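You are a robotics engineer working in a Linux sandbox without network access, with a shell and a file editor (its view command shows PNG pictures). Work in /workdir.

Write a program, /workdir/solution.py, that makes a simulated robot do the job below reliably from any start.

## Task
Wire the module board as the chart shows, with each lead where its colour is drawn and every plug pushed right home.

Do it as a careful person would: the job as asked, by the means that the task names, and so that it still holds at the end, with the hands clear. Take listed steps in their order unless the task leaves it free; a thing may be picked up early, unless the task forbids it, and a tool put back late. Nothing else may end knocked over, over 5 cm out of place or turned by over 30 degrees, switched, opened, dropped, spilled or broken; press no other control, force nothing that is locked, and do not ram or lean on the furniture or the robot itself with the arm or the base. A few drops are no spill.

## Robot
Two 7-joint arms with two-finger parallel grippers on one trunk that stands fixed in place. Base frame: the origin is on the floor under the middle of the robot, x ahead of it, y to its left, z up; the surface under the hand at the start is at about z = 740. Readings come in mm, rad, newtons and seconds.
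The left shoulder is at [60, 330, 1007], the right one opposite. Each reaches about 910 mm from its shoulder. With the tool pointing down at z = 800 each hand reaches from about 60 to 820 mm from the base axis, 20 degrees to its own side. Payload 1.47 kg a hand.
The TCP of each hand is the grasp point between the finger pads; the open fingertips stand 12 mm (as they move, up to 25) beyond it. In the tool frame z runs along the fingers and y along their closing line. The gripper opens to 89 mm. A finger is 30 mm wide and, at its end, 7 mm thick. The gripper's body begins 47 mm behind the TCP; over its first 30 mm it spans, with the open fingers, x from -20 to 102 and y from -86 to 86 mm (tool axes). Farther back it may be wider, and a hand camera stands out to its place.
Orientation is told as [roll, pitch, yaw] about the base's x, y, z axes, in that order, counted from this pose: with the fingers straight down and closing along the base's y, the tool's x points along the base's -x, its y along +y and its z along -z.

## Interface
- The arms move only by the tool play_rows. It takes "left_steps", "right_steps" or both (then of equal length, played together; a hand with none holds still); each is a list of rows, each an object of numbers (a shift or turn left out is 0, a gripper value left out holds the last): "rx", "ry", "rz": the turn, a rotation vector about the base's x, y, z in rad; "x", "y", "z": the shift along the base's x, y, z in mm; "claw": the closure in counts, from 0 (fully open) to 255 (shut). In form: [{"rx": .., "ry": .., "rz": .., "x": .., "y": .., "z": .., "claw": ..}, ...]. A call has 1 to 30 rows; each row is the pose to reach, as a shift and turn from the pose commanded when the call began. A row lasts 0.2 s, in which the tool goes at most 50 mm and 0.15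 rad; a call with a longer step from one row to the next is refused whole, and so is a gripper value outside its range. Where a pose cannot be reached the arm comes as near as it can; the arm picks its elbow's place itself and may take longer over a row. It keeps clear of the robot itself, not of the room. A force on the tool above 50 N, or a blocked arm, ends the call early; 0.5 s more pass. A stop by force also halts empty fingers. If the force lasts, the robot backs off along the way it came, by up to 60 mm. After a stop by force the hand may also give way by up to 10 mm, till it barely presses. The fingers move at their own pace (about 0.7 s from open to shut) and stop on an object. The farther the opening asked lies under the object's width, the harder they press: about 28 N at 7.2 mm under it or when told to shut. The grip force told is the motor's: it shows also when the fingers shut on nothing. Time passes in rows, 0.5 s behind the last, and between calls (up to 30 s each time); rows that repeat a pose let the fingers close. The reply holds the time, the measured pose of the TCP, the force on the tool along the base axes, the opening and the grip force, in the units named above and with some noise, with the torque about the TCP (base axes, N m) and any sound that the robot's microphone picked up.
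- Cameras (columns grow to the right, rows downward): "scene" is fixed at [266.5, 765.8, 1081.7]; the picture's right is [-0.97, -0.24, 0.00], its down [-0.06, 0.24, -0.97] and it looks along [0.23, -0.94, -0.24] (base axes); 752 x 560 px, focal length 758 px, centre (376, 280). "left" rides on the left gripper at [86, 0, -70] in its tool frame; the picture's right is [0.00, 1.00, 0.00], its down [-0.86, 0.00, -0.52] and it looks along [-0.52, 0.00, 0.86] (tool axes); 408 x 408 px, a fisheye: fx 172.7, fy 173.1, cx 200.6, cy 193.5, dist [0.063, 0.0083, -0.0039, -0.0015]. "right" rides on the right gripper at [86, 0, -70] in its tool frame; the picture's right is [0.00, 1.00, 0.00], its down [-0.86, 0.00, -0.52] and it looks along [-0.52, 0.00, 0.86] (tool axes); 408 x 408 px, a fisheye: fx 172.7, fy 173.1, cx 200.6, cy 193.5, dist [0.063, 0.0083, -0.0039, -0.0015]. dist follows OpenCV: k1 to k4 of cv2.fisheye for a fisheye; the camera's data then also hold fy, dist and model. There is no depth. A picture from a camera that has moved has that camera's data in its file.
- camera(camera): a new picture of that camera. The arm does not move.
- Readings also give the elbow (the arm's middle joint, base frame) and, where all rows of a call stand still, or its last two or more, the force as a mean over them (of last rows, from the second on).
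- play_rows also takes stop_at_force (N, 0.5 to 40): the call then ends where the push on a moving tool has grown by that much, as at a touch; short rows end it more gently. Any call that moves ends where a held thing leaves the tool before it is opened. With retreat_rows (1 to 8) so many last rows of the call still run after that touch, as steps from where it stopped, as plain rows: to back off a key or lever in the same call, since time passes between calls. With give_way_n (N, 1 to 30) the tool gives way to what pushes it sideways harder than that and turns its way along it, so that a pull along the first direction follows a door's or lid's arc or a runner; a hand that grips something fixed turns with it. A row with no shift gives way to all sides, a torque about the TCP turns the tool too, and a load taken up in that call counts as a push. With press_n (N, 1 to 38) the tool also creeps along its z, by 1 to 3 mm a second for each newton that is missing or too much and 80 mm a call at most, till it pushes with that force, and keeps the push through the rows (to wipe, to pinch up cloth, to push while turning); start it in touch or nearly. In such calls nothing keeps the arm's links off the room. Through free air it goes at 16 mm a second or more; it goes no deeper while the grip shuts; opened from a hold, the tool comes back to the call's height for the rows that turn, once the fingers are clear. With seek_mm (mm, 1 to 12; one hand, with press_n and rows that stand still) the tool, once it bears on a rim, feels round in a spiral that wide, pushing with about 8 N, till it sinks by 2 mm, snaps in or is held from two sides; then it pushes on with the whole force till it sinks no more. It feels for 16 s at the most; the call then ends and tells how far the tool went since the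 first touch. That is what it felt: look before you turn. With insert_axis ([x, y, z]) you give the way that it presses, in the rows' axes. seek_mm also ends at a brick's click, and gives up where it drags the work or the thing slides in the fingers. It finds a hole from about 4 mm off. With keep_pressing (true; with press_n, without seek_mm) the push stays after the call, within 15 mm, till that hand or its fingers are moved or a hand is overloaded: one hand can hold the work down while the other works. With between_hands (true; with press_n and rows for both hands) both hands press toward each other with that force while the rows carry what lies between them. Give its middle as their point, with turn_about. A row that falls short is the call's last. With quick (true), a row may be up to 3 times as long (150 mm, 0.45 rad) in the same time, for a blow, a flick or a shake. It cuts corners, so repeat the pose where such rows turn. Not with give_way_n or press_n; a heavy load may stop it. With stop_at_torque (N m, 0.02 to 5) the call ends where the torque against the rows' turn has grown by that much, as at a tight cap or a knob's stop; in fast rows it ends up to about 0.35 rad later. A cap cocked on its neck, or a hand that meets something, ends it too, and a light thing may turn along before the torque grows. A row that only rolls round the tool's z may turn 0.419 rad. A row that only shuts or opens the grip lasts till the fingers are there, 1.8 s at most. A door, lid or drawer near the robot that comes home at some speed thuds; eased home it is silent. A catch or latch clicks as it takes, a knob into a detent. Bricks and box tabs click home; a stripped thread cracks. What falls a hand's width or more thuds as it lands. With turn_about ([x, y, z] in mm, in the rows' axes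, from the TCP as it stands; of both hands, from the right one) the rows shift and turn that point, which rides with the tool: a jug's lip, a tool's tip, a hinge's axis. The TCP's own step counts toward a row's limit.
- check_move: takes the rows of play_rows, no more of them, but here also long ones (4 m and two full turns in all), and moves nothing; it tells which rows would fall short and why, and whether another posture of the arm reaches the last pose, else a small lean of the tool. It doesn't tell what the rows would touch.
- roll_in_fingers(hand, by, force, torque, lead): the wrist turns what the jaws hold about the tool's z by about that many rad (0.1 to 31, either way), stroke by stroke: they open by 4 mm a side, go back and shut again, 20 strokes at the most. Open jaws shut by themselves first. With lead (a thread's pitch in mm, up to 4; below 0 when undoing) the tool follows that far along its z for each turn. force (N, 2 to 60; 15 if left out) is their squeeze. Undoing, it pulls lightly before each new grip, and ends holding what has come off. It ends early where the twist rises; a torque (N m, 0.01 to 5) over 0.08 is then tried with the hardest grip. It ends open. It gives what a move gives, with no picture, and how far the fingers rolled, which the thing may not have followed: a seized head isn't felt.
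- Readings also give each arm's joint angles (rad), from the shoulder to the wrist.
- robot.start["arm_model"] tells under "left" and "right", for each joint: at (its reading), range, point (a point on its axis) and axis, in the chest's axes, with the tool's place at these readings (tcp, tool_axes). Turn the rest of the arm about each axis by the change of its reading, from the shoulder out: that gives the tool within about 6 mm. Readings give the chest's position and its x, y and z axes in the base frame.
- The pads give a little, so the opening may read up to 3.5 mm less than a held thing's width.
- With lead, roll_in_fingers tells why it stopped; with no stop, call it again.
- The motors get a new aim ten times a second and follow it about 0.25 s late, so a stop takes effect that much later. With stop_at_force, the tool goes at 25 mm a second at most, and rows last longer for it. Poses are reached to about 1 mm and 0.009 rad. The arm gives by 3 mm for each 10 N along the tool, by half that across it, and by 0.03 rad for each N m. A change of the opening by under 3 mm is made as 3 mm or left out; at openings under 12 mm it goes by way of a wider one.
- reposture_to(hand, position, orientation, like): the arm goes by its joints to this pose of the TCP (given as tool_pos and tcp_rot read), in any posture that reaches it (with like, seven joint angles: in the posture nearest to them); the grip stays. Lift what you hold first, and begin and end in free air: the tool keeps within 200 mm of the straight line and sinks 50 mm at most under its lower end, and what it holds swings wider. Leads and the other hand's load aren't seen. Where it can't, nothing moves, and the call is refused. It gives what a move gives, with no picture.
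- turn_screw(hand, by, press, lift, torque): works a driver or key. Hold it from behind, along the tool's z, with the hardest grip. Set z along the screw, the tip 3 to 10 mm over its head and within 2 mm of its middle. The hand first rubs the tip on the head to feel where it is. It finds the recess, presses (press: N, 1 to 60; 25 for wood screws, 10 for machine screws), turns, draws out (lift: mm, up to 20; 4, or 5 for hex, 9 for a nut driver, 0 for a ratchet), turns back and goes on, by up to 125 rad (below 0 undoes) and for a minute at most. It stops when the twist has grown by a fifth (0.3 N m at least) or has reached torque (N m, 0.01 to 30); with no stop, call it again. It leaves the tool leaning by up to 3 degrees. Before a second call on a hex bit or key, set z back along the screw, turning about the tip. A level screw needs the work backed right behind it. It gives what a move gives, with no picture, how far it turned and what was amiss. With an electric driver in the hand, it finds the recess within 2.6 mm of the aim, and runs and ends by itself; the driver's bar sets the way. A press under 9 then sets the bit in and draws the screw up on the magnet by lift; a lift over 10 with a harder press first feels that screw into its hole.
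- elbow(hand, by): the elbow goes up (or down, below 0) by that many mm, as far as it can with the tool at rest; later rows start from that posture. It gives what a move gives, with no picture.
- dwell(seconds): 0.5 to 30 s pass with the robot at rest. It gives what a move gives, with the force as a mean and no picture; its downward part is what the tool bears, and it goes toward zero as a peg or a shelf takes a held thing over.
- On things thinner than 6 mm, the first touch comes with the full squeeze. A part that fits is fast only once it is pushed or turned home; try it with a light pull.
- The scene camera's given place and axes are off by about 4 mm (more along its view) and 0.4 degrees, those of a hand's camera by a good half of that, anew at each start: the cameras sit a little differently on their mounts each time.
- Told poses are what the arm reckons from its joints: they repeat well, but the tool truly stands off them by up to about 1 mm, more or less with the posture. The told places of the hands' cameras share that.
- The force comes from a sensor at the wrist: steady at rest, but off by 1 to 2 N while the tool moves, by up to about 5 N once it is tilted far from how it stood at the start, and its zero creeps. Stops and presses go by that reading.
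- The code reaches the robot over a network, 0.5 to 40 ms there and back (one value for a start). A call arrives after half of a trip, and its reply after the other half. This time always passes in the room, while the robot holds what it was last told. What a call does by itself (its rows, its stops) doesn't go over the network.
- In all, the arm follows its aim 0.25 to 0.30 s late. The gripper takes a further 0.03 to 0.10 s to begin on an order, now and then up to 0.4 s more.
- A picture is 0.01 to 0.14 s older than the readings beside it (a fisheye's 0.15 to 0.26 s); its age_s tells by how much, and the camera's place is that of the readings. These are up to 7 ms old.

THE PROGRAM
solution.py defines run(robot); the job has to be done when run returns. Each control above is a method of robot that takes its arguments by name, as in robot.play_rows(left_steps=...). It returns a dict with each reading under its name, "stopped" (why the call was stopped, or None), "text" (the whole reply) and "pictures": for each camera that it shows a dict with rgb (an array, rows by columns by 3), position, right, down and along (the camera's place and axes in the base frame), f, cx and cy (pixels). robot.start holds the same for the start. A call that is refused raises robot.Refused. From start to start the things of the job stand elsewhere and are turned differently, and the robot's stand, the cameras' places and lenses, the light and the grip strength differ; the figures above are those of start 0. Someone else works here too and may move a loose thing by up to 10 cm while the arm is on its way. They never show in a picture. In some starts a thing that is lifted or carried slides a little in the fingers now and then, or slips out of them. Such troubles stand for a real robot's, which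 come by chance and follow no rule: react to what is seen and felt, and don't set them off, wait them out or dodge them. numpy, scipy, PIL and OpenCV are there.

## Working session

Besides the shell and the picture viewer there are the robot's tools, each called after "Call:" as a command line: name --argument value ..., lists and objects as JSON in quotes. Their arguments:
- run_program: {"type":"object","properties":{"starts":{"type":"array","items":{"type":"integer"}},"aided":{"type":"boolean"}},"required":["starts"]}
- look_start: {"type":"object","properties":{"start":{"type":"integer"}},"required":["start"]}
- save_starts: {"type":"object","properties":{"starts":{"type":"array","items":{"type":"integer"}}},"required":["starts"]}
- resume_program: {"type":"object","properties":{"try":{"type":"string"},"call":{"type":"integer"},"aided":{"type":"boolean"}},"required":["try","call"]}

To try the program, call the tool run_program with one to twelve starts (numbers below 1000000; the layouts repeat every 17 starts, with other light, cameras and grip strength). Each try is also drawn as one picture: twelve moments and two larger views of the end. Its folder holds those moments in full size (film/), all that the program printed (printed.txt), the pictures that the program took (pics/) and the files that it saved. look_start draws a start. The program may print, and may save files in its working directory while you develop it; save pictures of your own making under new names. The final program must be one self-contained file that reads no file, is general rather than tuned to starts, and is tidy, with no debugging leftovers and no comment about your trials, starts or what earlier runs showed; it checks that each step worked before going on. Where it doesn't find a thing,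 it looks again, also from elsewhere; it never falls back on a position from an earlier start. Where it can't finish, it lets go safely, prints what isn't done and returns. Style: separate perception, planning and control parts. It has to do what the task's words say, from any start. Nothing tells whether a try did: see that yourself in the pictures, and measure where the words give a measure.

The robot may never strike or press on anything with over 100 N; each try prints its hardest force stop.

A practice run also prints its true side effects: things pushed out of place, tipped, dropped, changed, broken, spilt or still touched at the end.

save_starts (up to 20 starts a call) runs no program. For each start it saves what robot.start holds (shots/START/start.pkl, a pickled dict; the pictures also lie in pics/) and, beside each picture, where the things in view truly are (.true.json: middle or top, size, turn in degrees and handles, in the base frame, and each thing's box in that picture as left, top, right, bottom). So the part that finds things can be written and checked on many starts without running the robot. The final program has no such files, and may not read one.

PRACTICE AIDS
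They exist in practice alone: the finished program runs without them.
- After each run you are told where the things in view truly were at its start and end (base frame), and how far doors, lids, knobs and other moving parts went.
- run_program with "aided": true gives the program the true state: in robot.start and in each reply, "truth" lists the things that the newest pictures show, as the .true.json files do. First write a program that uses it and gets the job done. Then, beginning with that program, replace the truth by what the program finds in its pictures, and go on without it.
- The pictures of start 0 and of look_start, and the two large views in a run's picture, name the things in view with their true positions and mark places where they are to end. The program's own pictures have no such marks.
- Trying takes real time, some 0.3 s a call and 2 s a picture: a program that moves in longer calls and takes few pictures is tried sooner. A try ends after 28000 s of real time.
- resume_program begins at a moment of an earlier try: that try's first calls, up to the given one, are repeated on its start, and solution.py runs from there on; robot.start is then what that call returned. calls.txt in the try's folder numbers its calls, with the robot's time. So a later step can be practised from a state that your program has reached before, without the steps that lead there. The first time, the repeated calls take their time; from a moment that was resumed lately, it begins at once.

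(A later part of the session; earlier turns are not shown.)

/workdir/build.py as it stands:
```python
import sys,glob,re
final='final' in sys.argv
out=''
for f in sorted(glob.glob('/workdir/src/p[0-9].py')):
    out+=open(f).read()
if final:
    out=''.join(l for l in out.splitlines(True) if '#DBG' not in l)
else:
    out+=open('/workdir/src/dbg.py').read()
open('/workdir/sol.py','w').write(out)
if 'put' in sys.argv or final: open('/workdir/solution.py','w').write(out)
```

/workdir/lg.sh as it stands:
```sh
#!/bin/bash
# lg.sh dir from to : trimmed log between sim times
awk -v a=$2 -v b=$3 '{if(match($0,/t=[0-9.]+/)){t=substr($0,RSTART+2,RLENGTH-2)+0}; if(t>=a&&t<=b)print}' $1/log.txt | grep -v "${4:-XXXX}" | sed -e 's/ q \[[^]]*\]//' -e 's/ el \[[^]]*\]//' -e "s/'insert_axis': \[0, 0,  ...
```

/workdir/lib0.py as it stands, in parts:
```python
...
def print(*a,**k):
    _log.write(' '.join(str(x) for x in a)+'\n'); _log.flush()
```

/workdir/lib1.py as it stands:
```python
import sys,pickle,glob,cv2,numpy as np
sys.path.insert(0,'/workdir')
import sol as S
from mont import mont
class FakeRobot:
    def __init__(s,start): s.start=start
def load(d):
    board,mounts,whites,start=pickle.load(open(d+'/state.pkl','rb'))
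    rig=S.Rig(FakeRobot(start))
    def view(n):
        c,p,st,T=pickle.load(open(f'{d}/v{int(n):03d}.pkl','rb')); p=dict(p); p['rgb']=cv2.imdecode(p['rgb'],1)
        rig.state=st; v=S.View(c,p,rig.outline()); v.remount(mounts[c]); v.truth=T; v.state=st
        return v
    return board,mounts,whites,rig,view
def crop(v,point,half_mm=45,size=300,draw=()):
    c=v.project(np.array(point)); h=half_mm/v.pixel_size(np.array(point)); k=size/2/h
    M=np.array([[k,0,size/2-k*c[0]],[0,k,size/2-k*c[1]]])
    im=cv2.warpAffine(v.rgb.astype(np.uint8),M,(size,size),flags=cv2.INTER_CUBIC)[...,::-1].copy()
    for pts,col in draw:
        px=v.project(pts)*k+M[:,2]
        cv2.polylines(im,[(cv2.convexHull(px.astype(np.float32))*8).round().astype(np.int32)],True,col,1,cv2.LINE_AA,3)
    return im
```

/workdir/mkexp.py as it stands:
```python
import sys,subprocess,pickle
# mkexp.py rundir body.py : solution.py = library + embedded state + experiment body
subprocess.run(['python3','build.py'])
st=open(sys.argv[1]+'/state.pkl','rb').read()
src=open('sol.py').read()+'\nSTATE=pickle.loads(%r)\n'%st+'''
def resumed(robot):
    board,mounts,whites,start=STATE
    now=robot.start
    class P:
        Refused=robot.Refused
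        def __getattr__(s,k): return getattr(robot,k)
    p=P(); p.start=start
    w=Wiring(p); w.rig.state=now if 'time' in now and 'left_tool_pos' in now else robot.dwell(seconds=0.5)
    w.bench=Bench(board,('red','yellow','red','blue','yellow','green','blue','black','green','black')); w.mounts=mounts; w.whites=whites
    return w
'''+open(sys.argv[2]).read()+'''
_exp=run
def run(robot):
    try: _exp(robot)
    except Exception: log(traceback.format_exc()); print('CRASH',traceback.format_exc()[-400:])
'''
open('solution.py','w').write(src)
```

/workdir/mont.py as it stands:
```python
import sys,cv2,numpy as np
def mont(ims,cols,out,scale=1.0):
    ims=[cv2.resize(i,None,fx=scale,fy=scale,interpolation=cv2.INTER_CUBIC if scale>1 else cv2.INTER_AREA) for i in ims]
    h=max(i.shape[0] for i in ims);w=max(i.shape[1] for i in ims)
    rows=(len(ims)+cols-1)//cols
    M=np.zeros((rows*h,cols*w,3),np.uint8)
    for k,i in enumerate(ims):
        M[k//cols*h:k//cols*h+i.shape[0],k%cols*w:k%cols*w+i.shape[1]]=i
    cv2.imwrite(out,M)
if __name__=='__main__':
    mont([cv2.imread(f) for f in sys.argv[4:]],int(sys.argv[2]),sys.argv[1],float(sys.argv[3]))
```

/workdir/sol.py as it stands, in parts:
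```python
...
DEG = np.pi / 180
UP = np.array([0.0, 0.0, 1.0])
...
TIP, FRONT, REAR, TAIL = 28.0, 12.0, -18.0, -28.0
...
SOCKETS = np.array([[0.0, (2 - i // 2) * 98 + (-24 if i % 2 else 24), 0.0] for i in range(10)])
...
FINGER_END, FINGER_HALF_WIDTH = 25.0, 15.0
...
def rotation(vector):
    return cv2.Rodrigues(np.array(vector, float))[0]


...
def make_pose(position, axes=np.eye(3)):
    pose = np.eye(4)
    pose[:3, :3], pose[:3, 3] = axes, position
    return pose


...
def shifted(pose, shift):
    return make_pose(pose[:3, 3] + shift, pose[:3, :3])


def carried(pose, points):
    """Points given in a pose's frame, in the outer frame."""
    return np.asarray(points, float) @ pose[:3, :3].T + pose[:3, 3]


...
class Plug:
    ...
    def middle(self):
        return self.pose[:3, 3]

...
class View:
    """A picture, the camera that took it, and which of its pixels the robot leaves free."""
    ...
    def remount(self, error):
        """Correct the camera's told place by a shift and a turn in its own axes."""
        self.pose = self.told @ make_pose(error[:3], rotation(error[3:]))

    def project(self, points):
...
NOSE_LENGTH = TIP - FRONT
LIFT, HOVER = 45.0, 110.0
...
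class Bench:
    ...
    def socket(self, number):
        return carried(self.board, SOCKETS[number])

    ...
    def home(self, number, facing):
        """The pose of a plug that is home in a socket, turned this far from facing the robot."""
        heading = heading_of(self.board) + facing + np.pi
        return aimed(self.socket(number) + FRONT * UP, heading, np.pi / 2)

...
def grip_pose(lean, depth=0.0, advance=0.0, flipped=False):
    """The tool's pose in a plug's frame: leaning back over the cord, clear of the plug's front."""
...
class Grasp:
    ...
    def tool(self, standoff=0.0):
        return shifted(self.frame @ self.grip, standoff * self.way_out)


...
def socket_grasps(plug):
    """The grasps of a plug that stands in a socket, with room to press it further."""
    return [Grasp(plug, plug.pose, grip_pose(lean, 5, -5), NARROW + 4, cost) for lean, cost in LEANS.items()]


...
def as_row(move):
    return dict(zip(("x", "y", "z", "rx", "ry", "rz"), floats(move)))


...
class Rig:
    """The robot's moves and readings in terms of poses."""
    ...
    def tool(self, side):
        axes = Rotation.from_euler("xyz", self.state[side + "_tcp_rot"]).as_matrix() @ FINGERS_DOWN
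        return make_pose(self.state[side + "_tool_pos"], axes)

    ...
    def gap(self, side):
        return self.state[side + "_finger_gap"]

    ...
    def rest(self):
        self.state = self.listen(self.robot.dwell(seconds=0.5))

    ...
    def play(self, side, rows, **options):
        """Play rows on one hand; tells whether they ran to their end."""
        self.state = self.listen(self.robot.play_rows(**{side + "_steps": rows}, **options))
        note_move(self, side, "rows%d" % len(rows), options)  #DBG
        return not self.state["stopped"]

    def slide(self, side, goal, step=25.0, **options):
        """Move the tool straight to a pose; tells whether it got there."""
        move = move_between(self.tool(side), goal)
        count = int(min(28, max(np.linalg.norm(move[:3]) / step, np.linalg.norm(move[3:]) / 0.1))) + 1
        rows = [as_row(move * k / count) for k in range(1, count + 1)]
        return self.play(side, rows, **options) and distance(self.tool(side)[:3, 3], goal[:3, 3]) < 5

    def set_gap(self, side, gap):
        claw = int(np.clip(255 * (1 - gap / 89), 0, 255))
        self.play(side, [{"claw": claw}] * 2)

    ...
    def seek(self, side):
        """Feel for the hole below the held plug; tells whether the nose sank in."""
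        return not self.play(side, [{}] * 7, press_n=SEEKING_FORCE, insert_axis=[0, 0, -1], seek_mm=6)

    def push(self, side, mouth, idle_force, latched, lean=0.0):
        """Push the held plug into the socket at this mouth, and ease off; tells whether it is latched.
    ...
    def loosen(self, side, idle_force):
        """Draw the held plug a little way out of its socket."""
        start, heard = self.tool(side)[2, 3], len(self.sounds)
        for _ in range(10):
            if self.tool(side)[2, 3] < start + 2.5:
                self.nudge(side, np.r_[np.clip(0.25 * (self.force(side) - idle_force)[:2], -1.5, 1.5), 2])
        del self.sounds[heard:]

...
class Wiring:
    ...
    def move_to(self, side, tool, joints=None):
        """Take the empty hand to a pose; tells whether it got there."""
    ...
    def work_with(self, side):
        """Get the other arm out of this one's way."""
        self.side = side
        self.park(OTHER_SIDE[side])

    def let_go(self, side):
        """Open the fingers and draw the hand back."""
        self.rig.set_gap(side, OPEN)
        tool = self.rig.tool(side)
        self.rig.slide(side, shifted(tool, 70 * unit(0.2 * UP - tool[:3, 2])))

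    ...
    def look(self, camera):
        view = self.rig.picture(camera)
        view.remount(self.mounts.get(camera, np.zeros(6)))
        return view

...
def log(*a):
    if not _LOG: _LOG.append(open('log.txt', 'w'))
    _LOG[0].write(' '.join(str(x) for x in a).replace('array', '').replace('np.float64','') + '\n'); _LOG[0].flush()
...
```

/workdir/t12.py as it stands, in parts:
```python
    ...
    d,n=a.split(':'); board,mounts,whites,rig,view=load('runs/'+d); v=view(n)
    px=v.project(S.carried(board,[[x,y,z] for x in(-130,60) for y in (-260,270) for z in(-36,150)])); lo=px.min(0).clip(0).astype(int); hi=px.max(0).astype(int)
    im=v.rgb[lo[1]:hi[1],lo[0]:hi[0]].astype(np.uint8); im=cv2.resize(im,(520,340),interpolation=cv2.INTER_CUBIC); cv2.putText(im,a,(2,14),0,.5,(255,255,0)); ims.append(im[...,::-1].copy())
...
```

Call:
resume_program --try "019_start1" --call 577 --aided true

```text
start 1: the program ran to its end; ended at 773 s after 12 calls; force stops 0; side effects: wt red lead a is still touched; picture: runs/020_start1/film.png
truly, at the start (base frame, mm): red lead middle [400.0, 339.0, 743.0]; red plug middle [503.0, 342.0, 747.0], turned -101.0 degrees; red plug middle [494.0, 297.0, 747.0], turned -101.0 degrees; yellow lead middle [456.0, 50.0, 743.0]; yellow plug middle [557.0, 31.0, 747.0], turned -110.0 degrees; yellow plug middle [540.0, -11.0, 747.0], turned -114.0 degrees; green lead middle [407.0, -72.0, 743.0]; green plug middle [509.0, -66.0, 747.0], turned -100.0 degrees; green plug middle [501.0, -112.0, 747.0], turned -100.0 degrees; black lead middle [443.0, 190.0, 743.0]; black plug middle [540.0, 225.0, 747.0], turned -83.0 degrees; black plug middle [545.0, 179.0, 747.0], turned -84.0 degrees; blue lead middle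 [426.0, 148.0, 745.0]; blue plug middle [531.0, 131.0, 747.0], turned -106.0 degrees; blue plug middle [509.0, 98.0, 747.0], turned -108.0 degrees
truly, at the end (base frame, mm): red lead middle [660.0, 294.0, 847.0]; red plug middle [652.0, 330.0, 863.0], turned 179.0 degrees; red plug middle [652.0, 222.0, 788.0], turned 106.0 degrees; yellow lead middle [663.0, 202.0, 871.0]; yellow plug middle [652.0, 272.0, 788.0], turned -148.0 degrees; yellow plug middle [652.0, 124.0, 788.0], turned 91.0 degrees; green lead middle [683.0, 1.0, 853.0]; green plug middle [652.0, 75.0, 788.0], turned 123.0 degrees; green plug middle [652.0, -72.0, 788.0], turned 121.0 degrees; black lead middle [673.0, -78.0, 875.0]; black plug middle [652.0, -22.0, 788.0], turned 91.0 degrees; black plug middle [652.0, -120.0, 788.0], turned 1.0 degrees; blue lead middle [688.0, 102.0, 868.0]; blue plug middle [652.0, 26.0, 788.0], turned 91.0 degrees; blue plug middle [652.0, 174.0, 788.0], turned 121.0 degrees; output drum middle [637.0, 615.0, 748.0], turned -90.0 degrees
```

```bash
cd /workdir && grep "^X\|CRASH\|refused" runs/020_start1/log.txt; cat > t13.py <<'EOF'
# t13.py cols exprun baserun [pics] : board region of the scene pictures of an experiment
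from lib1 import *
import os
d,base=sys.argv[2:4]
board,mounts,whites,start=pickle.load(open('runs/'+base+'/state.pkl','rb'))
rig=S.Rig(FakeRobot(start)); ims=[]
y0,y1=[float(v) for v in os.environ.get('Y','-260,270').split(',')]
for f in sorted(glob.glob('runs/'+d+'/v*.pkl')):
    n=int(f[-7:-4])
    if sys.argv[4:] and str(n) not in sys.argv[4:]: continue
    c,p,st,T=pickle.load(open(f,'rb')); p=dict(p); p['rgb']=cv2.imdecode(p['rgb'],1)
    v=S.View(c,p)
    if c=='scene':
        px=v.project(S.carried(board,[[x,y,z] for x in(-130,60) for y in (y0,y1) for z in(-36,230)])); lo=px.min(0).clip(0).astype(int); hi=px.max(0).astype(int)
        im=v.rgb[lo[1]:hi[1],lo[0]:hi[0]]
    else: im=v.rgb
    k=min(330/im.shape[1],290/im.shape[0]); im=cv2.resize(im.astype(np.uint8),None,fx=k,fy=k,interpolation=cv2.INTER_AREA)[...,::-1].copy(); cv2.putText(im,str(n),(2,14),0,.5,(0,255,255)); ims.append(im)
mont(ims,int(sys.argv[1]),'v/m.png',1)
EOF
Y=30,330 python3 t13.py 3 020_start1 019_start1
```

```text
X no IK [-120.  171.   55.]
X no IK [  0. 220.  46.]
```

View /workdir/v/m.png

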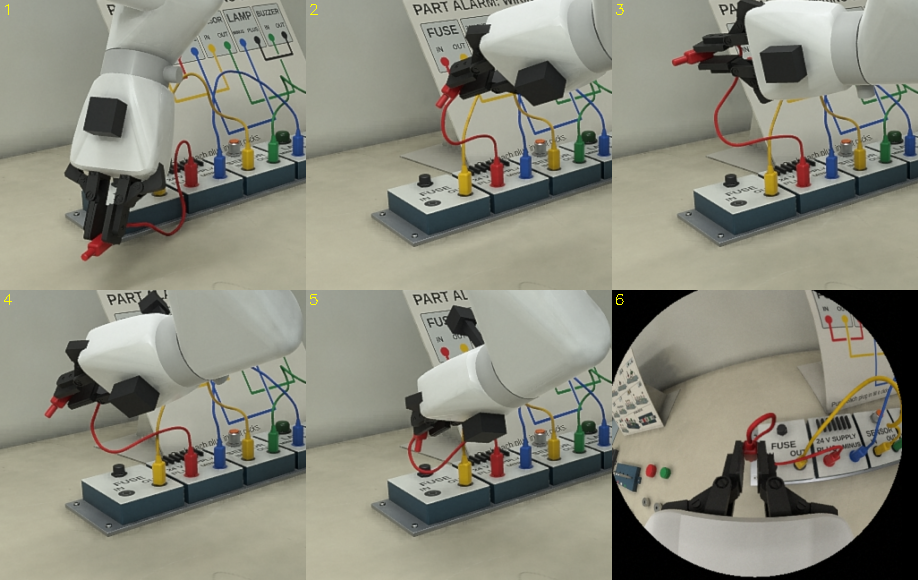

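```bash
cd /workdir && grep -h FELT runs/01[3-9]*/log.txt | awk '{printf "%s:%s ",substr($2,1,1),$3}'; echo; ./lg.sh runs/019_start1 138 152 "PIC\|CLOSE" | cut -c1-170; echo; ./lg.sh runs/019_start2 815 850 "PIC\|CLOSE\|swing" | cut -c1-220;  echo; ./lg.sh runs/019_start1 335 400 "PIC\|CLOSE\|swing" | cut -c1-150 | head -20
```

```text
l:775.29 r:776.29 l:776.31 r:776.52 l:776.01 r:777.2 l:775.21 r:776.41 l:775.81 r:775.99 l:776.23 r:775.91 l:775.85 r:775.85 l:776.26 r:775.85 l:775.85 r:776.01 l:776.41 r:776.1 l:775.55 r:776.05 l:776.15 r:776.01 l:775.51 r:775.71 l:776.07 r:776.81 l:775.47 r:775.95 
 t=139.9 l swing [532.2 167.7 1093.5] F [-0.1 -0.2 0.3] g29.6 dq0.05 
 t=141.5 l swing [546.8 -66.6 885.2] F [0.2 -0.7 0.2] g29.6 dq0.01 
 REJOB t=142 green [-84. -165. -22.] h-175 p25 l lean30 d5 a-2 r0 o30 -> 5 f-0 turn-5 c0.5
 t=144.5 l swing [563. -66. 822.5] F [-0.1 -0.1 0.3] g29.6 dq0.01 
 REJOB t=146 green [-84. -165. -22.] h-175 p26 l lean30 d5 a-2 r0 o30 -> 5 f-0 turn-6 c0.5
 t=146.7 l swing [562.4 -66.9 823.2] F [0. -0.1 0.2] g29.6 dq0.01 
 t=147.7 l rows1 [567.9 -65. 801.5] F [-0.1 0.1 -0.3] g29.6 
 t=149.2 l rows5 [575.9 -64.8 780.3] F [0. -0.1 0.7] g29.6 {'stop_at_force': 6} 
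 t=150.4 l rows2 [575.6 -65. 780.4] F [0.35 -0.02 0.46] g19.2 

 t=816.6 r rows6 [528.2 -112.7 820.4] F [-0.1 -0.4 -0.3] g19.2 {'stop_at_force': 12} 
 HOLD2 g19.2 est [-0. -0. -0.] [-0. 0.] m0.00 true [-0.8 0.4 5.4] tilt 4
 t=826.8 r rows4 [582.3 -164.4 822.9] F [0. -0.5 -0.3] g19.2 {'stop_at_force': 6} 
 t=844.4 r rows7 [584.9 -167.3 810.3] F [-0.36 -0.23 7.68] g18.3 {'press_n': 12.0, 'seek_mm': 6} went [1.5, -2.1, -6.0]
PRESSED False False [3. -3. 5.4]
 t=845.9 r rows5 [579.2 -166.2 830.6] F [-0.3 -0.4 -0.3] g14.0 

 t=336.1 l rows6 [527.7 93.8 820.] F [0.1 0.5 0.1] g14.0 {'stop_at_force': 12} 
 HOLD2 g14.0 est [0. 0. -0.] [-0. 0.] m0.00 true [2.2 -0.1 0.9] tilt 8
 t=346.4 l rows4 [633.3 25.2 824.5] F [-0.2 0.5 1.9] g14.0 {'stop_at_force': 6} 
 t=353.9 l rows7 [637. 27. 819.4] F [-0.78 0.47 7.67] g14.0 {'press_n': 12.0, 'seek_mm': 6} went [3.7, 1.5, -5.4]|STOP sank
 t=355.0 l rows3 [637.9 27. 819.7] F [-1.16 0.45 3.73] g14.0 
 t=356.2 l rows3 [638. 26.7 819.7] F [-4.09 1.79 9.64] g14.0 
 t=357.4 l rows3 [638.1 27.1 819.5] F [-5.12 2.66 14.78] g14.0 
 t=358.5 l rows3 [637.9 27. 818.9] F [-3.88 2.03 16.92] g14.0 
 t=359.7 l rows3 [638.6 26.7 819.2] F [-4.02 1.69 19.71] g14.0 
 t=360.8 l rows3 [639.4 27. 819.2] F [-1.78 0.93 18.89] g14.0 
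 t=362.0 l rows3 [640.7 26.6 819.5] F [-2.82 0.85 19.53] g14.0 
 t=363.1 l rows3 [639. 25.4 819.2] F [-0.66 -0.33 18.9] g14.0 
 t=364.3 l rows3 [638.3 28.3 818.8] F [-0.76 0.41 20.35] g14.0 
 t=365.4 l rows3 [636.1 26.5 816.7] F [-0.22 -0.01 18.85] g14.0 
 t=366.6 l rows3 [637.1 26.8 816.9] F [-2.84 1.15 21.66] g14.0 
 t=367.7 l rows3 [638.1 26.9 816.7] F [-5.47 2.31 27.11] g14.0 
 t=368.9 l rows3 [638.7 26.6 816.5] F [-3.15 0.72 23.48] g14.0 
 t=370.1 l rows3 [639.2 26.8 816.3] F [-3.67 0.78 24.88] g14.0 
 t=371.6 l rows5 [638.9 26.7 816.2] F [-1.58 1.11 4.6] g14.0 
PRESSED False True [5.9 1.5 10.1]
```

```bash
cd /workdir && ./lg.sh runs/019_start1 150 156 "PIC\|CLOSE" | cut -c1-250; grep -h "HOLD" runs/01[69]*/log.txt | awk '{g=$3; sub(/.*true/,""); print g,$0}' | sed 's/  */ /g' | awk '{ line=$0; gsub(/[\[\]]/,"",$0); if ($1>14.5 || ($2*$2+$3*$3+$4*$4)>9 || $NF>4) print line}' | tr '\n' ';'; grep -h HOLD runs/01[69]*/log.txt | wc -l
```

```text
 t=150.4 l rows2 [575.6 -65. 780.4] F [0.35 -0.02 0.46] g19.2 
 t=152.1 l rows6 [564.8 -66.5 812.] F [-0.2 0. 0.1] g0.0 {'stop_at_force': 12} STOP the held thing left the tool
 t=153.4 l rows2 [564.8 -66.6 812.2] F [0.17 -0.12 0.15] g30.0 
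 t=154.6 l rows3 [568.6 -66.4 881.7] F [0.3 -0.3 -0.4] g30.0 
SETBACK the plug is held back
18.8 [1.1 0.1 3.1] tilt 1;19.6 [-1.5 -0.6 -0.7] tilt 3;14.0 [-0.1 0.1 0.2] tilt 5;19.7 [-0.3 -0.6 1.2] tilt 2;14.3 [-1.6 0.1 0.3] tilt 171;14.3 [ 3.3 -0.7 -0.6] tilt 4;19.5 [ 0. 0.4 -0.8] tilt 3;19.5 [-0.2 -0. 2.1] tilt 2;13.9 [-0.3 0.1 1.1] tilt 6;13.9 [1.8 0.4 0.1] tilt 12;19.6 [0.6 0.3 0.8] tilt 3;14.0 [ 2.2 -0.1 0.9] tilt 8;14.0 [3. 1.2 1. ] tilt 1;14.0 [ 5.1 -0.2 -0.1] tilt 1;19.2 [-0.8 0.4 5.4] tilt 4;14.0 [ 2.5 -0.3 2.2] tilt 2;19.6 [0.3 0. 0.8] tilt 1;14.1 [ 1.6 -0.5 -2.9] tilt 1;19.5 [-0.3 1. 0.1] tilt 2;13.9 [ 1. 0.4 -3.9] tilt 1;87
```

```bash
cd /workdir && tail -22 runs/019_start1/calls.txt | tr '\n' ';'; echo; tail -3 runs/019_start4/calls.txt | tr '\n' ';'; grep JOB runs/019_start4/log.txt | tail -1; cat > x4.py <<'EOF'
def gauge_pose(plug):
    axes = grip_pose(30)[:3, :3]
    return plug.pose @ make_pose([REAR, 0, -1] - axes @ [-FINGER_HALF_WIDTH, 0, FINGER_END], axes)
def run(robot):
    w=resumed(robot); rig=w.rig; b=w.bench
    for n,f in enumerate(FAC): b.seated[n]=Plug(b.wiring[n],b.home(n,f*DEG))
    for n in ORDER:
        plug=b.seated[n]; side='left' if plug.middle[1]>0 else 'right'
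        w.work_with(side); g=socket_grasps(plug)[0]; top=gauge_pose(plug)
        if not w.move_to(side,g.tool(LIFT+15)): log('X no way',n); continue
        rig.slide(side,shifted(top,8*UP)); rig.set_gap(side,11); out=[n,side[0],rig.gap(side)]
        for force in (3,3,15,3):
            rig.slide(side,shifted(top,-(4+force/1.2)*UP),step=2,stop_at_force=force)
            out+=['|',(rig.tool(side)[:3,3]-top[:3,3]).round(1),rig.force(side)[2].round(1), '' if rig.state['stopped'] else 'NOSTOP']
            rig.slide(side,shifted(top,6*UP))
        log('X',*out, rig.gap(side), rig.sounds)
        w.let_go(side)
    w.look('scene')
FAC=[-30,30,15,30,0,0,0,0,30,0]; ORDER=range(10)
EOF
python3 - <<'EOF'
import sol as S, numpy as np
a=S.grip_pose(30)[:3,:3]; print(a@[-15,0,25], a@[15,0,25])
EOF
```

```text
613 812.1 s camera;614 813.9 s reposture_to;615 816.0 s reposture_to;616 817.0 s dwell;617 817.0 s camera;618 817.0 s camera;619 818.6 s reposture_to;620 819.6 s dwell;621 819.6 s camera;622 819.6 s camera;623 821.6 s reposture_to;624 823.6 s reposture_to;625 826.5 s reposture_to;626 828.7 s reposture_to;627 830.9 s reposture_to;628 831.9 s reposture_to;629 832.9 s dwell;630 832.9 s camera;631 832.9 s camera;632 834.1 s reposture_to;633 836.2 s reposture_to;634 838.3 s reposture_to;
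612 812.6 s reposture_to;613 814.7 s reposture_to;614 816.8 s reposture_to;  REJOB t=740 red [-89. 271. -29.] h83 p-0 l lean36 d0 a-1 r0 o30 -> 0 f-30  turn67 c3.5
[ 25.49   0.   -14.15] [ -0.49   0.   -29.15]
```

```bash
cd /workdir && python3 mkexp.py runs/019_start1 x4.py
```

```text
(no output)
```

Call:
resume_program --try "019_start1" --call 632

```text
start 1: the program ran to its end; ended at 1034 s after 147 calls; force stops 0; side effects: none; picture: runs/021_start1/film.png
truly, at the start (base frame, mm): red lead middle [400.0, 339.0, 743.0]; red plug middle [503.0, 342.0, 747.0], turned -101.0 degrees; red plug middle [494.0, 297.0, 747.0], turned -101.0 degrees; yellow lead middle [456.0, 50.0, 743.0]; yellow plug middle [557.0, 31.0, 747.0], turned -110.0 degrees; yellow plug middle [540.0, -11.0, 747.0], turned -114.0 degrees; green lead middle [407.0, -72.0, 743.0]; green plug middle [509.0, -66.0, 747.0], turned -100.0 degrees; green plug middle [501.0, -112.0, 747.0], turned -100.0 degrees; black lead middle [443.0, 190.0, 743.0]; black plug middle [540.0, 225.0, 747.0], turned -83.0 degrees; black plug middle [545.0, 179.0, 747.0], turned -84.0 degrees; blue lead middle [426.0, 148.0, 745.0]; blue plug middle [531.0, 131.0, 747.0], turned -106.0 degrees; blue plug middle [509.0, 98.0, 747.0], turned -108.0 degrees
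truly, at the end (base frame, mm): red lead middle [655.0, 289.0, 810.0]; red plug middle [652.0, 320.0, 792.0], turned 149.0 degrees; red plug middle [652.0, 222.0, 788.0], turned 104.0 degrees; yellow lead middle [663.0, 202.0, 871.0]; yellow plug middle [652.0, 272.0, 788.0], turned -149.0 degrees; yellow plug middle [652.0, 124.0, 788.0], turned 91.0 degrees; green lead middle [683.0, 2.0, 852.0]; green plug middle [652.0, 76.0, 788.0], turned 122.0 degrees; green plug middle [652.0, -72.0, 788.0], turned 120.0 degrees; black lead middle [674.0, -77.0, 875.0]; black plug middle [652.0, -22.0, 788.0], turned 90.0 degrees; black plug middle [652.0, -120.0, 788.0], turned 0.0 degrees; blue lead middle [688.0, 102.0, 868.0]; blue plug middle [652.0, 26.0, 788.0], turned 90.0 degrees; blue plug middle [652.0, 174.0, 788.0], turned 120.0 degrees; wiring chart middle [890.0, -3.0, 873.0], turned -81.0 degrees
```

```bash
cd /workdir && grep "^X\|CRASH\|refused" runs/021_start1/log.txt | sed -e 's/  */ /g' -e 's/\[ /[/g'
```

```text
X 0 l 10.8 | [0.8 -0.2 2.9] 1.1 | [-0.3 0.4 3.5] 1.3 | [1.2 -0.3 3.2] 3.3 | [-0.7 -0.1 4.2] 0.8 8.0 []
X 1 l 11.6 | [0.1 -1.1 4.8] 0.8 | [-0. -0.2 2.3] 1.3 | [0.3 0.5 0.3] 2.3 | [-0.2 -0.6 1.7] 1.6 11.2 []
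X 2 l 11.2 | [-0.4 0.2 0.2] 0.7 | [-0.1 0.4 0.6] 1.4 | [0.9 -0.1 0. ] 2.4 | [0.3 0.1 0.4] 0.9 11.2 []
X 3 l 11.2 | [0.1 0.7 0.3] 1.1 | [0.2 -0.3 0.4] 0.8 | [-0. 0.1 0.1] 1.6 | [0.3 0.2 0.1] 1.1 11.2 []
X 4 l 11.2 | [0.3 -0.3 0.2] 1.0 | [-0.2 -0.4 0.2] 1.3 | [0.1 0.3 0. ] 2.7 | [-0. 0.6 0.4] 1.0 11.2 []
X 5 l 11.2 | [0.5 -0.2 0.4] 1.3 | [-0.4 -0.4 0.4] 1.4 | [0.2 0.1 0.1] 2.2 | [0.6 -0.1 0.5] 0.9 11.2 []
X 6 l 11.2 | [-0.2 0.5 0.4] 1.2 | [0.5 -0.4 0.3] 1.1 | [-0.4 -0.2 0.1] 2.6 | [0.1 0.6 -0.1] 0.3 11.6 []
X 7 r 10.8 | [0.5 0.3 0. ] 1.0 | [0.2 0.5 0. ] 1.0 | [0. 0.2 -0.2] 1.8 | [0.3 0.7 -0.1] 0.6 10.8 []
X 8 r 10.8 | [-0.2 0.1 -0.3] 0.8 | [0.4 0.3 0. ] 0.8 | [0.6 0.4 -0.9] 0.7 | [0.8 0.5 -0.1] 1.0 10.8 []
X 9 r 10.8 | [0.2 -0. 0.1] 0.8 | [-0.4 -0.2 -0.2] 1.0 | [0.3 0.1 0. ] 2.3 | [0.1 0.4 -0.1] 0.5 10.8 []
```

```bash
cd /workdir && ./lg.sh runs/021_start1 830 870 "swing" | cut -c1-130 | head -14; cat > x5.py <<'EOF'
def gauge_pose(plug):
    axes = grip_pose(30)[:3, :3]
    return plug.pose @ make_pose([REAR, 0, -1] - axes @ [-FINGER_HALF_WIDTH, 0, FINGER_END], axes)
def run(robot):
    w=resumed(robot); rig=w.rig; b=w.bench
    for n,f in enumerate(FAC): b.seated[n]=Plug(b.wiring[n],b.home(n,f*DEG))
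    n=N
    plug=b.seated[n]; side='left' if plug.middle[1]>0 else 'right'
    w.work_with(side); g=socket_grasps(plug)[0]; top=gauge_pose(plug)
    w.move_to(side,g.tool(LIFT+15))
    def gauge():
        rig.set_gap(side,26)
        rig.slide(side,shifted(top,9*UP)); rig.set_gap(side,11)
        rig.slide(side,shifted(top,-16*UP),step=2,stop_at_force=15)
        p=rig.tool(side)[2,3]-top[2,3]; log('X gauge',p,rig.gap(side),rig.sounds)
        rig.slide(side,shifted(top,6*UP)); rig.set_gap(side,26); return p
    w.look('scene'); w.look(side)
    for k in range(3):
        p=gauge()
        if p<1.2: break
        rig.slide(side,g.tool(),step=5,stop_at_force=10); rig.rest(); idle=rig.force(side); rig.set_gap(side,0)
        rig.loosen(side,idle)
        rig.slide(side,shifted(g.tool(),(NOSE_LENGTH+3)*UP),step=4,stop_at_force=25)
        rig.slide(side,shifted(g.tool(),[9,0,NOSE_LENGTH+3]),step=4,stop_at_force=10)
        w.look('scene')
        a=np.r_[0,0,0,np.linspace(0,3*np.pi,25)]
        rig.play(side,[as_row([9*np.cos(t)-9,9*np.sin(t),0,0,0,0]) for t in a],press_n=4,insert_axis=[0,0,-1])
        w.look('scene')
        rig.slide(side,shifted(rig.tool(side),3*UP))
        tip=rig.tool(side)[2,3]
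        over=g.tool(); over[2,3]=tip
        rig.slide(side,over,step=4,stop_at_force=6)
        found=rig.seek(side); latched=rig.push(side,b.socket(n),idle,False,lean=1.5); log('X found',found,latched)
    w.let_go(side); w.look('scene'); w.look(side)
FAC=[-30,30,15,30,0,0,0,0,30,0]; N=0
EOF
python3 mkexp.py runs/019_start1 x5.py
```

```text
 t=844.2 l rows3 [641.9 325.2 839.] F [0.4 0.1 0.6] g30.0 
 t=846.1 l rows2 [641.7 325.1 838.7] F [0.3 0.04 0.58] g10.8 
 t=847.7 l rows7 [642.6 325.5 834.5] F [0. 0.3 1.1] g11.6 {'stop_at_force': 3} STOP force
 t=848.5 l rows1 [640.7 326. 836.8] F [0.1 0.6 0.2] g10.8 
 t=849.9 l rows6 [641.5 326.1 835.1] F [0.2 0.4 1.3] g11.2 {'stop_at_force': 3} STOP force
 t=850.6 l rows1 [640.7 325. 837.4] F [0.4 -0.2 0.4] g10.8 
 t=852.9 l rows12 [643. 325.4 834.8] F [-0.2 0.2 3.3] g8.8 {'stop_at_force': 15} STOP force
 t=853.7 l rows1 [640.6 325.8 835.5] F [1.7 -0.3 -0.3] g8.4 
 t=854.9 l rows6 [641.1 325.6 835.8] F [1.4 -0.4 0.8] g8.4 {'stop_at_force': 3} STOP force
 t=855.7 l rows1 [641.1 325.7 836.5] F [1.2 0.1 -1.3] g8.0 
X 0 l 10.8 | [0.8 -0.2 2.9] 1.1 | [-0.3 0.4 3.5] 1.3 | [1.2 -0.3 3.2] 3.3 | [-0.7 -0.1 4.2] 0.8 8.0 []
 t=856.8 l rows2 [640.9 326.2 837.7] F [0.49 -0.24 0.07] g30.0 
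 t=858.0 l rows3 [593.3 353.4 880.7] F [0.4 0.1 0.3] g30.0 
 t=866.9 l rows3 [641.1 261.6 839.3] F [-2.6 -2.4 -0.5] g30.0 
```

Call:
resume_program --try "019_start1" --call 632

```text
start 1: the program ran to its end; ended at 931 s after 70 calls; force stops 0; side effects: none; picture: runs/022_start1/film.png
truly, at the start (base frame, mm): red lead middle [400.0, 339.0, 743.0]; red plug middle [503.0, 342.0, 747.0], turned -101.0 degrees; red plug middle [494.0, 297.0, 747.0], turned -101.0 degrees; yellow lead middle [456.0, 50.0, 743.0]; yellow plug middle [557.0, 31.0, 747.0], turned -110.0 degrees; yellow plug middle [540.0, -11.0, 747.0], turned -114.0 degrees; green lead middle [407.0, -72.0, 743.0]; green plug middle [509.0, -66.0, 747.0], turned -100.0 degrees; green plug middle [501.0, -112.0, 747.0], turned -100.0 degrees; black lead middle [443.0, 190.0, 743.0]; black plug middle [540.0, 225.0, 747.0], turned -83.0 degrees; black plug middle [545.0, 179.0, 747.0], turned -84.0 degrees; blue lead middle [426.0, 148.0, 745.0]; blue plug middle [531.0, 131.0, 747.0], turned -106.0 degrees; blue plug middle [509.0, 98.0, 747.0], turned -108.0 degrees
truly, at the end (base frame, mm): red lead middle [653.0, 292.0, 811.0]; red plug middle [652.0, 320.0, 788.0], turned 148.0 degrees; red plug middle [652.0, 222.0, 788.0], turned 106.0 degrees; yellow lead middle [663.0, 202.0, 872.0]; yellow plug middle [652.0, 272.0, 788.0], turned -148.0 degrees; yellow plug middle [652.0, 124.0, 788.0], turned 91.0 degrees; green lead middle [683.0, 1.0, 853.0]; green plug middle [652.0, 75.0, 788.0], turned 123.0 degrees; green plug middle [652.0, -72.0, 788.0], turned 121.0 degrees; black lead middle [673.0, -78.0, 875.0]; black plug middle [652.0, -22.0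, 788.0], turned 91.0 degrees; black plug middle [652.0, -120.0, 788.0], turned 1.0 degrees; blue lead middle [688.0, 102.0, 868.0]; blue plug middle [652.0, 26.0, 788.0], turned 91.0 degrees; blue plug middle [652.0, 174.0, 788.0], turned 121.0 degrees; output drum middle [637.0, 615.0, 748.0], turned -90.0 degrees
```

```bash
cd /workdir && ./lg.sh runs/022_start1 0 2000 "swing\|PIC" | cut -c1-150 | head -60; cat > t14.py <<'EOF'
# t14.py exprun baserun socket [half] : crops around a socket in all pictures of an experiment
from lib1 import *
d,base,k=sys.argv[1:4]
board,mounts,whites,start=pickle.load(open('runs/'+base+'/state.pkl','rb')); ims=[]
for f in sorted(glob.glob('runs/'+d+'/v*.pkl')):
    c,p,st,T=pickle.load(open(f,'rb')); p=dict(p); p['rgb']=cv2.imdecode(p['rgb'],1)
    v=S.View(c,p); v.remount(mounts[c]); ims.append(crop(v,S.carried(board,S.SOCKETS[int(k)]+[0,0,20]),float(sys.argv[4]) if sys.argv[4:] else 55,240))
mont(ims,min(6,len(ims)),'v/m.png',1)
EOF
python3 t14.py 022_start1 019_start1 0
```

```text
 t=845.7 l rows2 [590.5 356.2 838.6] F [0.32 0.03 0.61] g26.0 
 t=846.8 l rows3 [641.7 325.2 839.4] F [0.2 -0.2 0.6] g26.0 
 t=848.0 l rows2 [641.6 325.2 839.3] F [0.17 -0.06 0.41] g10.8 
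 t=850.6 l rows12 [643. 325.2 834.4] F [-0.5 -0.1 3.1] g11.2 {'stop_at_force': 15} STOP force
X gauge 2.8299280348469438 11.2 []
 t=851.3 l rows1 [640.5 325.8 836.1] F [0.5 -0.1 0.7] g10.8 
 t=852.5 l rows2 [640.6 325.7 836.2] F [0.39 -0.21 0.41] g26.0 
 t=854.2 l rows6 [636.6 329.6 811.8] F [0.1 -0.2 0.4] g26.0 {'stop_at_force': 10} 
 t=856.6 l rows2 [636.5 329.6 811.7] F [0.49 0.17 0.57] g14.0 
 t=857.7 l rows3 [636.6 329.5 812.2] F [1.8 0.3 -3.27] g14.0 
 t=858.9 l rows3 [636.8 329.6 814.9] F [-1.09 0.94 -1.51] g14.0 
 t=860.2 l rows4 [637. 328.4 830.5] F [0.4 0.1 0.3] g14.0 {'stop_at_force': 25} heard: pop
 t=861.4 l rows3 [645.5 328.5 830.3] F [0.5 0. 0.5] g14.0 {'stop_at_force': 10} 
 t=867.6 l rows28 [628. 330.3 824.3] F [0.7 2.4 4.9] g14.0 {'press_n': 4, 'insert_axis': [0, 0, -1]} 
 t=869.2 l rows1 [628.3 329.3 825.9] F [0.1 -0.1 0.3] g14.0 
 t=870.5 l rows3 [636.6 328.8 826.] F [0.1 -0.1 0.4] g14.0 {'stop_at_force': 6} 
 t=873.5 l rows7 [636.2 329.5 812.5] F [-1.5 0.38 5.71] g14.0 {'press_n': 12.0, 'seek_mm': 6} went [-0.7, 0.6, -6.0]|STOP sank
 t=874.6 l rows3 [637.2 328.9 813.2] F [-0.58 -0.36 5.53] g14.0 
 t=875.8 l rows3 [637.1 329.1 813.1] F [-4.18 -0.37 11.97] g14.0 
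 t=877.0 l rows3 [637.2 328.6 811.] F [-4.69 -0.22 15.69] g14.0 
 t=878.1 l rows3 [637.3 328.8 810.6] F [-5.1 -0.45 18.83] g14.0 
 t=879.3 l rows3 [637.5 328.9 810.6] F [-2.69 -0.25 19.08] g14.0 
 t=880.4 l rows3 [638. 328.2 810.7] F [-1.48 -0.31 17.88] g14.0 
 t=881.6 l rows3 [638.8 328.1 811.] F [-3.58 0.25 21.23] g14.0 
 t=882.7 l rows3 [636.5 328. 808.6] F [-0.62 0.25 19.06] g14.0 heard: snap
 t=884.3 l rows5 [636.5 327.8 808.9] F [-0.39 -0.15 4.54] g14.0 
X found True True
 t=886.3 l rows2 [636.4 327.6 809.7] F [0.22 0.08 0.71] g26.0 
 t=887.2 l rows2 [641.9 326. 838.3] F [0.2 -0.2 0.5] g26.0 
 t=889.2 l rows2 [641.1 324.9 837.3] F [0.21 -0.14 0.54] g10.8 
 t=891.6 l rows11 [642.5 325.6 833.6] F [-0.9 -0.5 3.1] g11.2 {'stop_at_force': 15} STOP force
X gauge 2.0299280348469892 11.2 ['pop', 'snap']
 t=892.4 l rows1 [640.9 325.8 835.6] F [0.1 -0.3 0.7] g10.8 
 t=893.5 l rows2 [640.9 325.8 835.8] F [0.12 -0.2 0.5] g26.0 
 t=895.3 l rows6 [636.3 328.7 812.] F [0.1 0. 0.6] g26.0 {'stop_at_force': 10} 
 t=897.4 l rows2 [636.2 329.1 812.] F [0.13 0.11 0.77] g14.4 
 t=898.6 l rows3 [636.3 329.1 812.3] F [0.79 0.19 -1.2] g14.4 
 t=899.7 l rows3 [636.1 329. 816.3] F [-0.02 0.29 -3.12] g14.4 
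 t=901.1 l rows4 [637.6 328.2 829.] F [0.1 0.1 0.2] g14.0 {'stop_at_force': 25} heard: pop
 t=902.2 l rows3 [645.3 329. 830.] F [0. 0.1 0.2] g14.0 {'stop_at_force': 10} 
 t=908.4 l rows28 [627.1 330.8 825.1] F [0.7 1.9 3.6] g14.0 {'press_n': 4, 'insert_axis': [0, 0, -1]} 
 t=909.4 l rows1 [626.7 329.5 826.5] F [0.1 0.2 0.4] g14.0 
 t=910.5 l rows3 [637. 328.4 826.6] F [0.2 -0.2 0.3] g14.0 {'stop_at_force': 6} 
 t=913.9 l rows7 [635.6 329.8 813.4] F [-1.76 0.9 6.37] g14.0 {'press_n': 12.0, 'seek_mm': 6} went [-1.6, 1.5, -10.9]|STOP sank
 t=915.0 l rows3 [636.8 329.4 814.1] F [-0.98 -0.08 5.66] g14.0 
 t=916.2 l rows3 [636.7 329.5 813.8] F [-3.99 -0.59 12.1] g14.0 
 t=917.3 l rows3 [636.6 328.7 811.3] F [-3.26 0.23 13.31] g14.0 
 t=918.5 l rows3 [636.6 329.2 808.8] F [-3.04 0. 16.] g14.0 heard: snap
 t=920.0 l rows5 [636.5 329.3 808.8] F [0.01 0.36 3.23] g14.0 
X found True True
 t=921.2 l rows2 [636.6 329.4 807.7] F [0.11 0.18 0.89] g26.0 
 t=922.1 l rows2 [641.9 325.1 840.7] F [0.3 0.2 0.8] g26.0 
 t=923.3 l rows2 [641.9 325.2 840.7] F [0.14 0.12 0.44] g10.8 
 t=926.1 l rows13 [642.5 325.6 831.2] F [-0.9 0.1 1.5] g12.0 {'stop_at_force': 15} STOP force
X gauge -0.370071965152988 12.0 ['pop', 'snap', 'pop', 'snap']
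 t=926.9 l rows1 [641.3 325.4 837.2] F [0. -0.1 0.6] g10.8 
 t=928.0 l rows2 [641.2 325.4 837.2] F [0.2 0.02 0.55] g26.0 
 t=929.0 l rows2 [641.2 325.4 837.2] F [0.19 0.02 0.57] g30.0 
 t=930.1 l rows3 [594.3 352.4 880.7] F [0.2 -0.1 0.3] g30.0 
```

View /workdir/v/m.png

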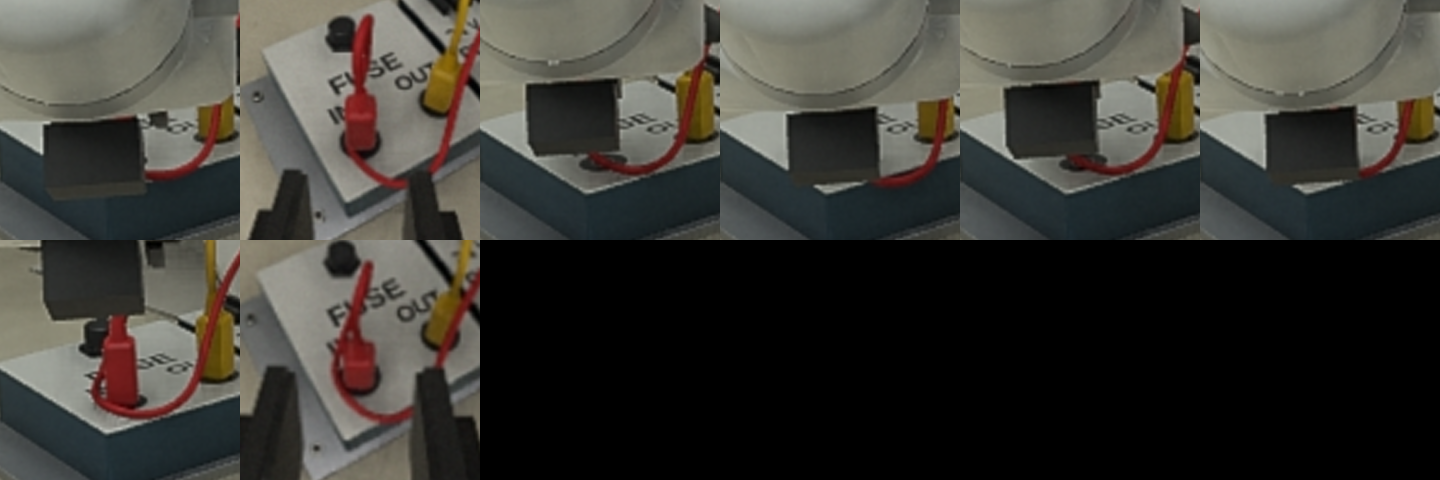

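```bash
cd /workdir && cat > x6.py <<'EOF'
def gauge_pose(plug):
    axes = grip_pose(30)[:3, :3]
    return plug.pose @ make_pose([REAR, 0, -1] - axes @ [-FINGER_HALF_WIDTH, 0, FINGER_END], axes)
def run(robot):
    w=resumed(robot); rig=w.rig; b=w.bench
    for n,f in enumerate(FAC): b.seated[n]=Plug(b.wiring[n],b.home(n,f*DEG))
    for n,tilt in ((1,0),(2,4),(3,-4),(4,0),(5,6),(6,2),(7,0),(8,-3),(9,3)):
        plug=b.seated[n]; side='left' if plug.middle[1]>0 else 'right'
        w.work_with(side); g=socket_grasps(plug)[0]; top=gauge_pose(plug)
        w.move_to(side,g.tool(LIFT+15))
        def gauge(force):
            rig.set_gap(side,26); h=len(rig.sounds)
            rig.slide(side,shifted(top,14*UP)); rig.set_gap(side,11)
            rig.slide(side,shifted(top,-16*UP),step=2,stop_at_force=force)
            p=rig.tool(side)[2,3]-top[2,3]; log('X',n,tilt,'gauge',force,round(p,1),rig.gap(side),rig.sounds[h:])
            rig.slide(side,shifted(top,8*UP)); return p
        rig.slide(side,g.tool(24))
        rig.slide(side,g.tool(),step=5,stop_at_force=10); rig.rest(); idle=rig.force(side); rig.set_gap(side,0)
        rig.slide(side,shifted(g.tool(),(NOSE_LENGTH+5)*UP),step=4,stop_at_force=30)
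        t=g.tool(); R=rotation([0,tilt*DEG,0]); s=b.socket(n); t=make_pose(s+R@(t[:3,3]-s),R@t[:3,:3])
        rig.slide(side,shifted(t,[2,1,NOSE_LENGTH+2]),step=4,stop_at_force=6)
        found=rig.seek(side); log('X found',found,(rig.tool(side)[:3,3]-t[:3,3]).round(1))
        for force in (18,24,15):
            if gauge(force)<1.2: break
        w.let_go(side)
    w.look('scene')
FAC=[-30,30,15,30,0,0,0,0,30,0]
EOF
python3 mkexp.py runs/019_start1 x6.py
```

```text
(no output)
```

Call:
resume_program --try "019_start1" --call 632

```text
start 1: the program ran to its end; ended at 1207 s after 217 calls; force stops 1, the hardest at 50 N; side effects: none; picture: runs/023_start1/film.png
truly, at the start (base frame, mm): red lead middle [400.0, 339.0, 743.0]; red plug middle [503.0, 342.0, 747.0], turned -101.0 degrees; red plug middle [494.0, 297.0, 747.0], turned -101.0 degrees; yellow lead middle [456.0, 50.0, 743.0]; yellow plug middle [557.0, 31.0, 747.0], turned -110.0 degrees; yellow plug middle [540.0, -11.0, 747.0], turned -114.0 degrees; green lead middle [407.0, -72.0, 743.0]; green plug middle [509.0, -66.0, 747.0], turned -100.0 degrees; green plug middle [501.0, -112.0, 747.0], turned -100.0 degrees; black lead middle [443.0, 190.0, 743.0]; black plug middle [540.0, 225.0, 747.0], turned -83.0 degrees; black plug middle [545.0, 179.0, 747.0], turned -84.0 degrees; blue lead middle [426.0, 148.0, 745.0]; blue plug middle [531.0, 131.0, 747.0], turned -106.0 degrees; blue plug middle [509.0, 98.0, 747.0], turned -108.0 degrees
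truly, at the end (base frame, mm): red lead middle [618.0, 159.0, 785.0]; red plug middle [604.0, 135.0, 752.0], turned -3.0 degrees; red plug middle [653.0, 252.0, 783.0], turned -78.0 degrees; yellow lead middle [685.0, 201.0, 862.0]; yellow plug middle [652.0, 271.0, 793.0], turned -150.0 degrees; yellow plug middle [652.0, 123.0, 795.0], turned 86.0 degrees; green lead middle [681.0, 0.0, 854.0]; green plug middle [652.0, 76.0, 788.0], turned 91.0 degrees; green plug middle [651.0, -72.0, 794.0], turned 122.0 degrees; black lead middle [669.0, -76.0, 883.0]; black plug middle [651.0, -22.0, 794.0], turned 81.0 degrees; black plug middle [652.0, -119.0, 795.0], turned -2.0 degrees; blue lead middle [690.0, 100.0, 873.0]; blue plug middle [652.0, 25.0, 794.0], turned 87.0 degrees; blue plug middle [652.0, 174.0, 794.0], turned 112.0 degrees; wiring chart middle [890.0, -3.0, 873.0], turned -81.0 degrees
```

```bash
cd /workdir && grep "^X\|CRASH\|refused" runs/023_start1/log.txt | sed -e 's/  */ /g' -e 's/\[ /[/g'
```

```text
X found True [0.2 -0.2 9.5]
X 1 0 gauge 18 4.1 11.2 []
X 1 0 gauge 24 4.2 11.6 []
X 1 0 gauge 15 4.5 8.8 []
X found False [0.8 12.6 -9.6]
X 2 4 gauge 18 -15.6 10.4 []
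X found True [-2.2 1.4 5.7]
X 3 -4 gauge 18 3.7 12.0 []
X 3 -4 gauge 24 2.6 20.8 []
X 3 -4 gauge 15 4.1 12.4 []
X found True [-1.8 1.5 3.7]
X 4 0 gauge 18 3.7 14.0 []
X 4 0 gauge 24 5.7 11.6 []
X 4 0 gauge 15 6.6 8.4 []
X found True [-19.5 -8.3 -8.4]
X 5 6 gauge 18 0.2 10.8 []
X found True [-0.4 1.6 6.3]
X 6 2 gauge 18 5.9 9.2 []
X 6 2 gauge 24 5.6 11.2 []
X 6 2 gauge 15 5.6 11.2 []
X found True [-2.2 0. 5.1]
X 7 0 gauge 18 5.4 11.6 []
X 7 0 gauge 24 4.8 11.2 []
X 7 0 gauge 15 4.3 11.6 []
X found True [-2.1 1. 7.8]
X 8 -3 gauge 18 4.4 12.0 []
X 8 -3 gauge 24 3.5 13.6 []
X 8 -3 gauge 15 4.5 12.0 []
X found True [-3.3 3.3 4.9]
X 9 3 gauge 18 5.8 11.2 []
X 9 3 gauge 24 5.0 11.2 []
X 9 3 gauge 15 5.7 10.8 []
```

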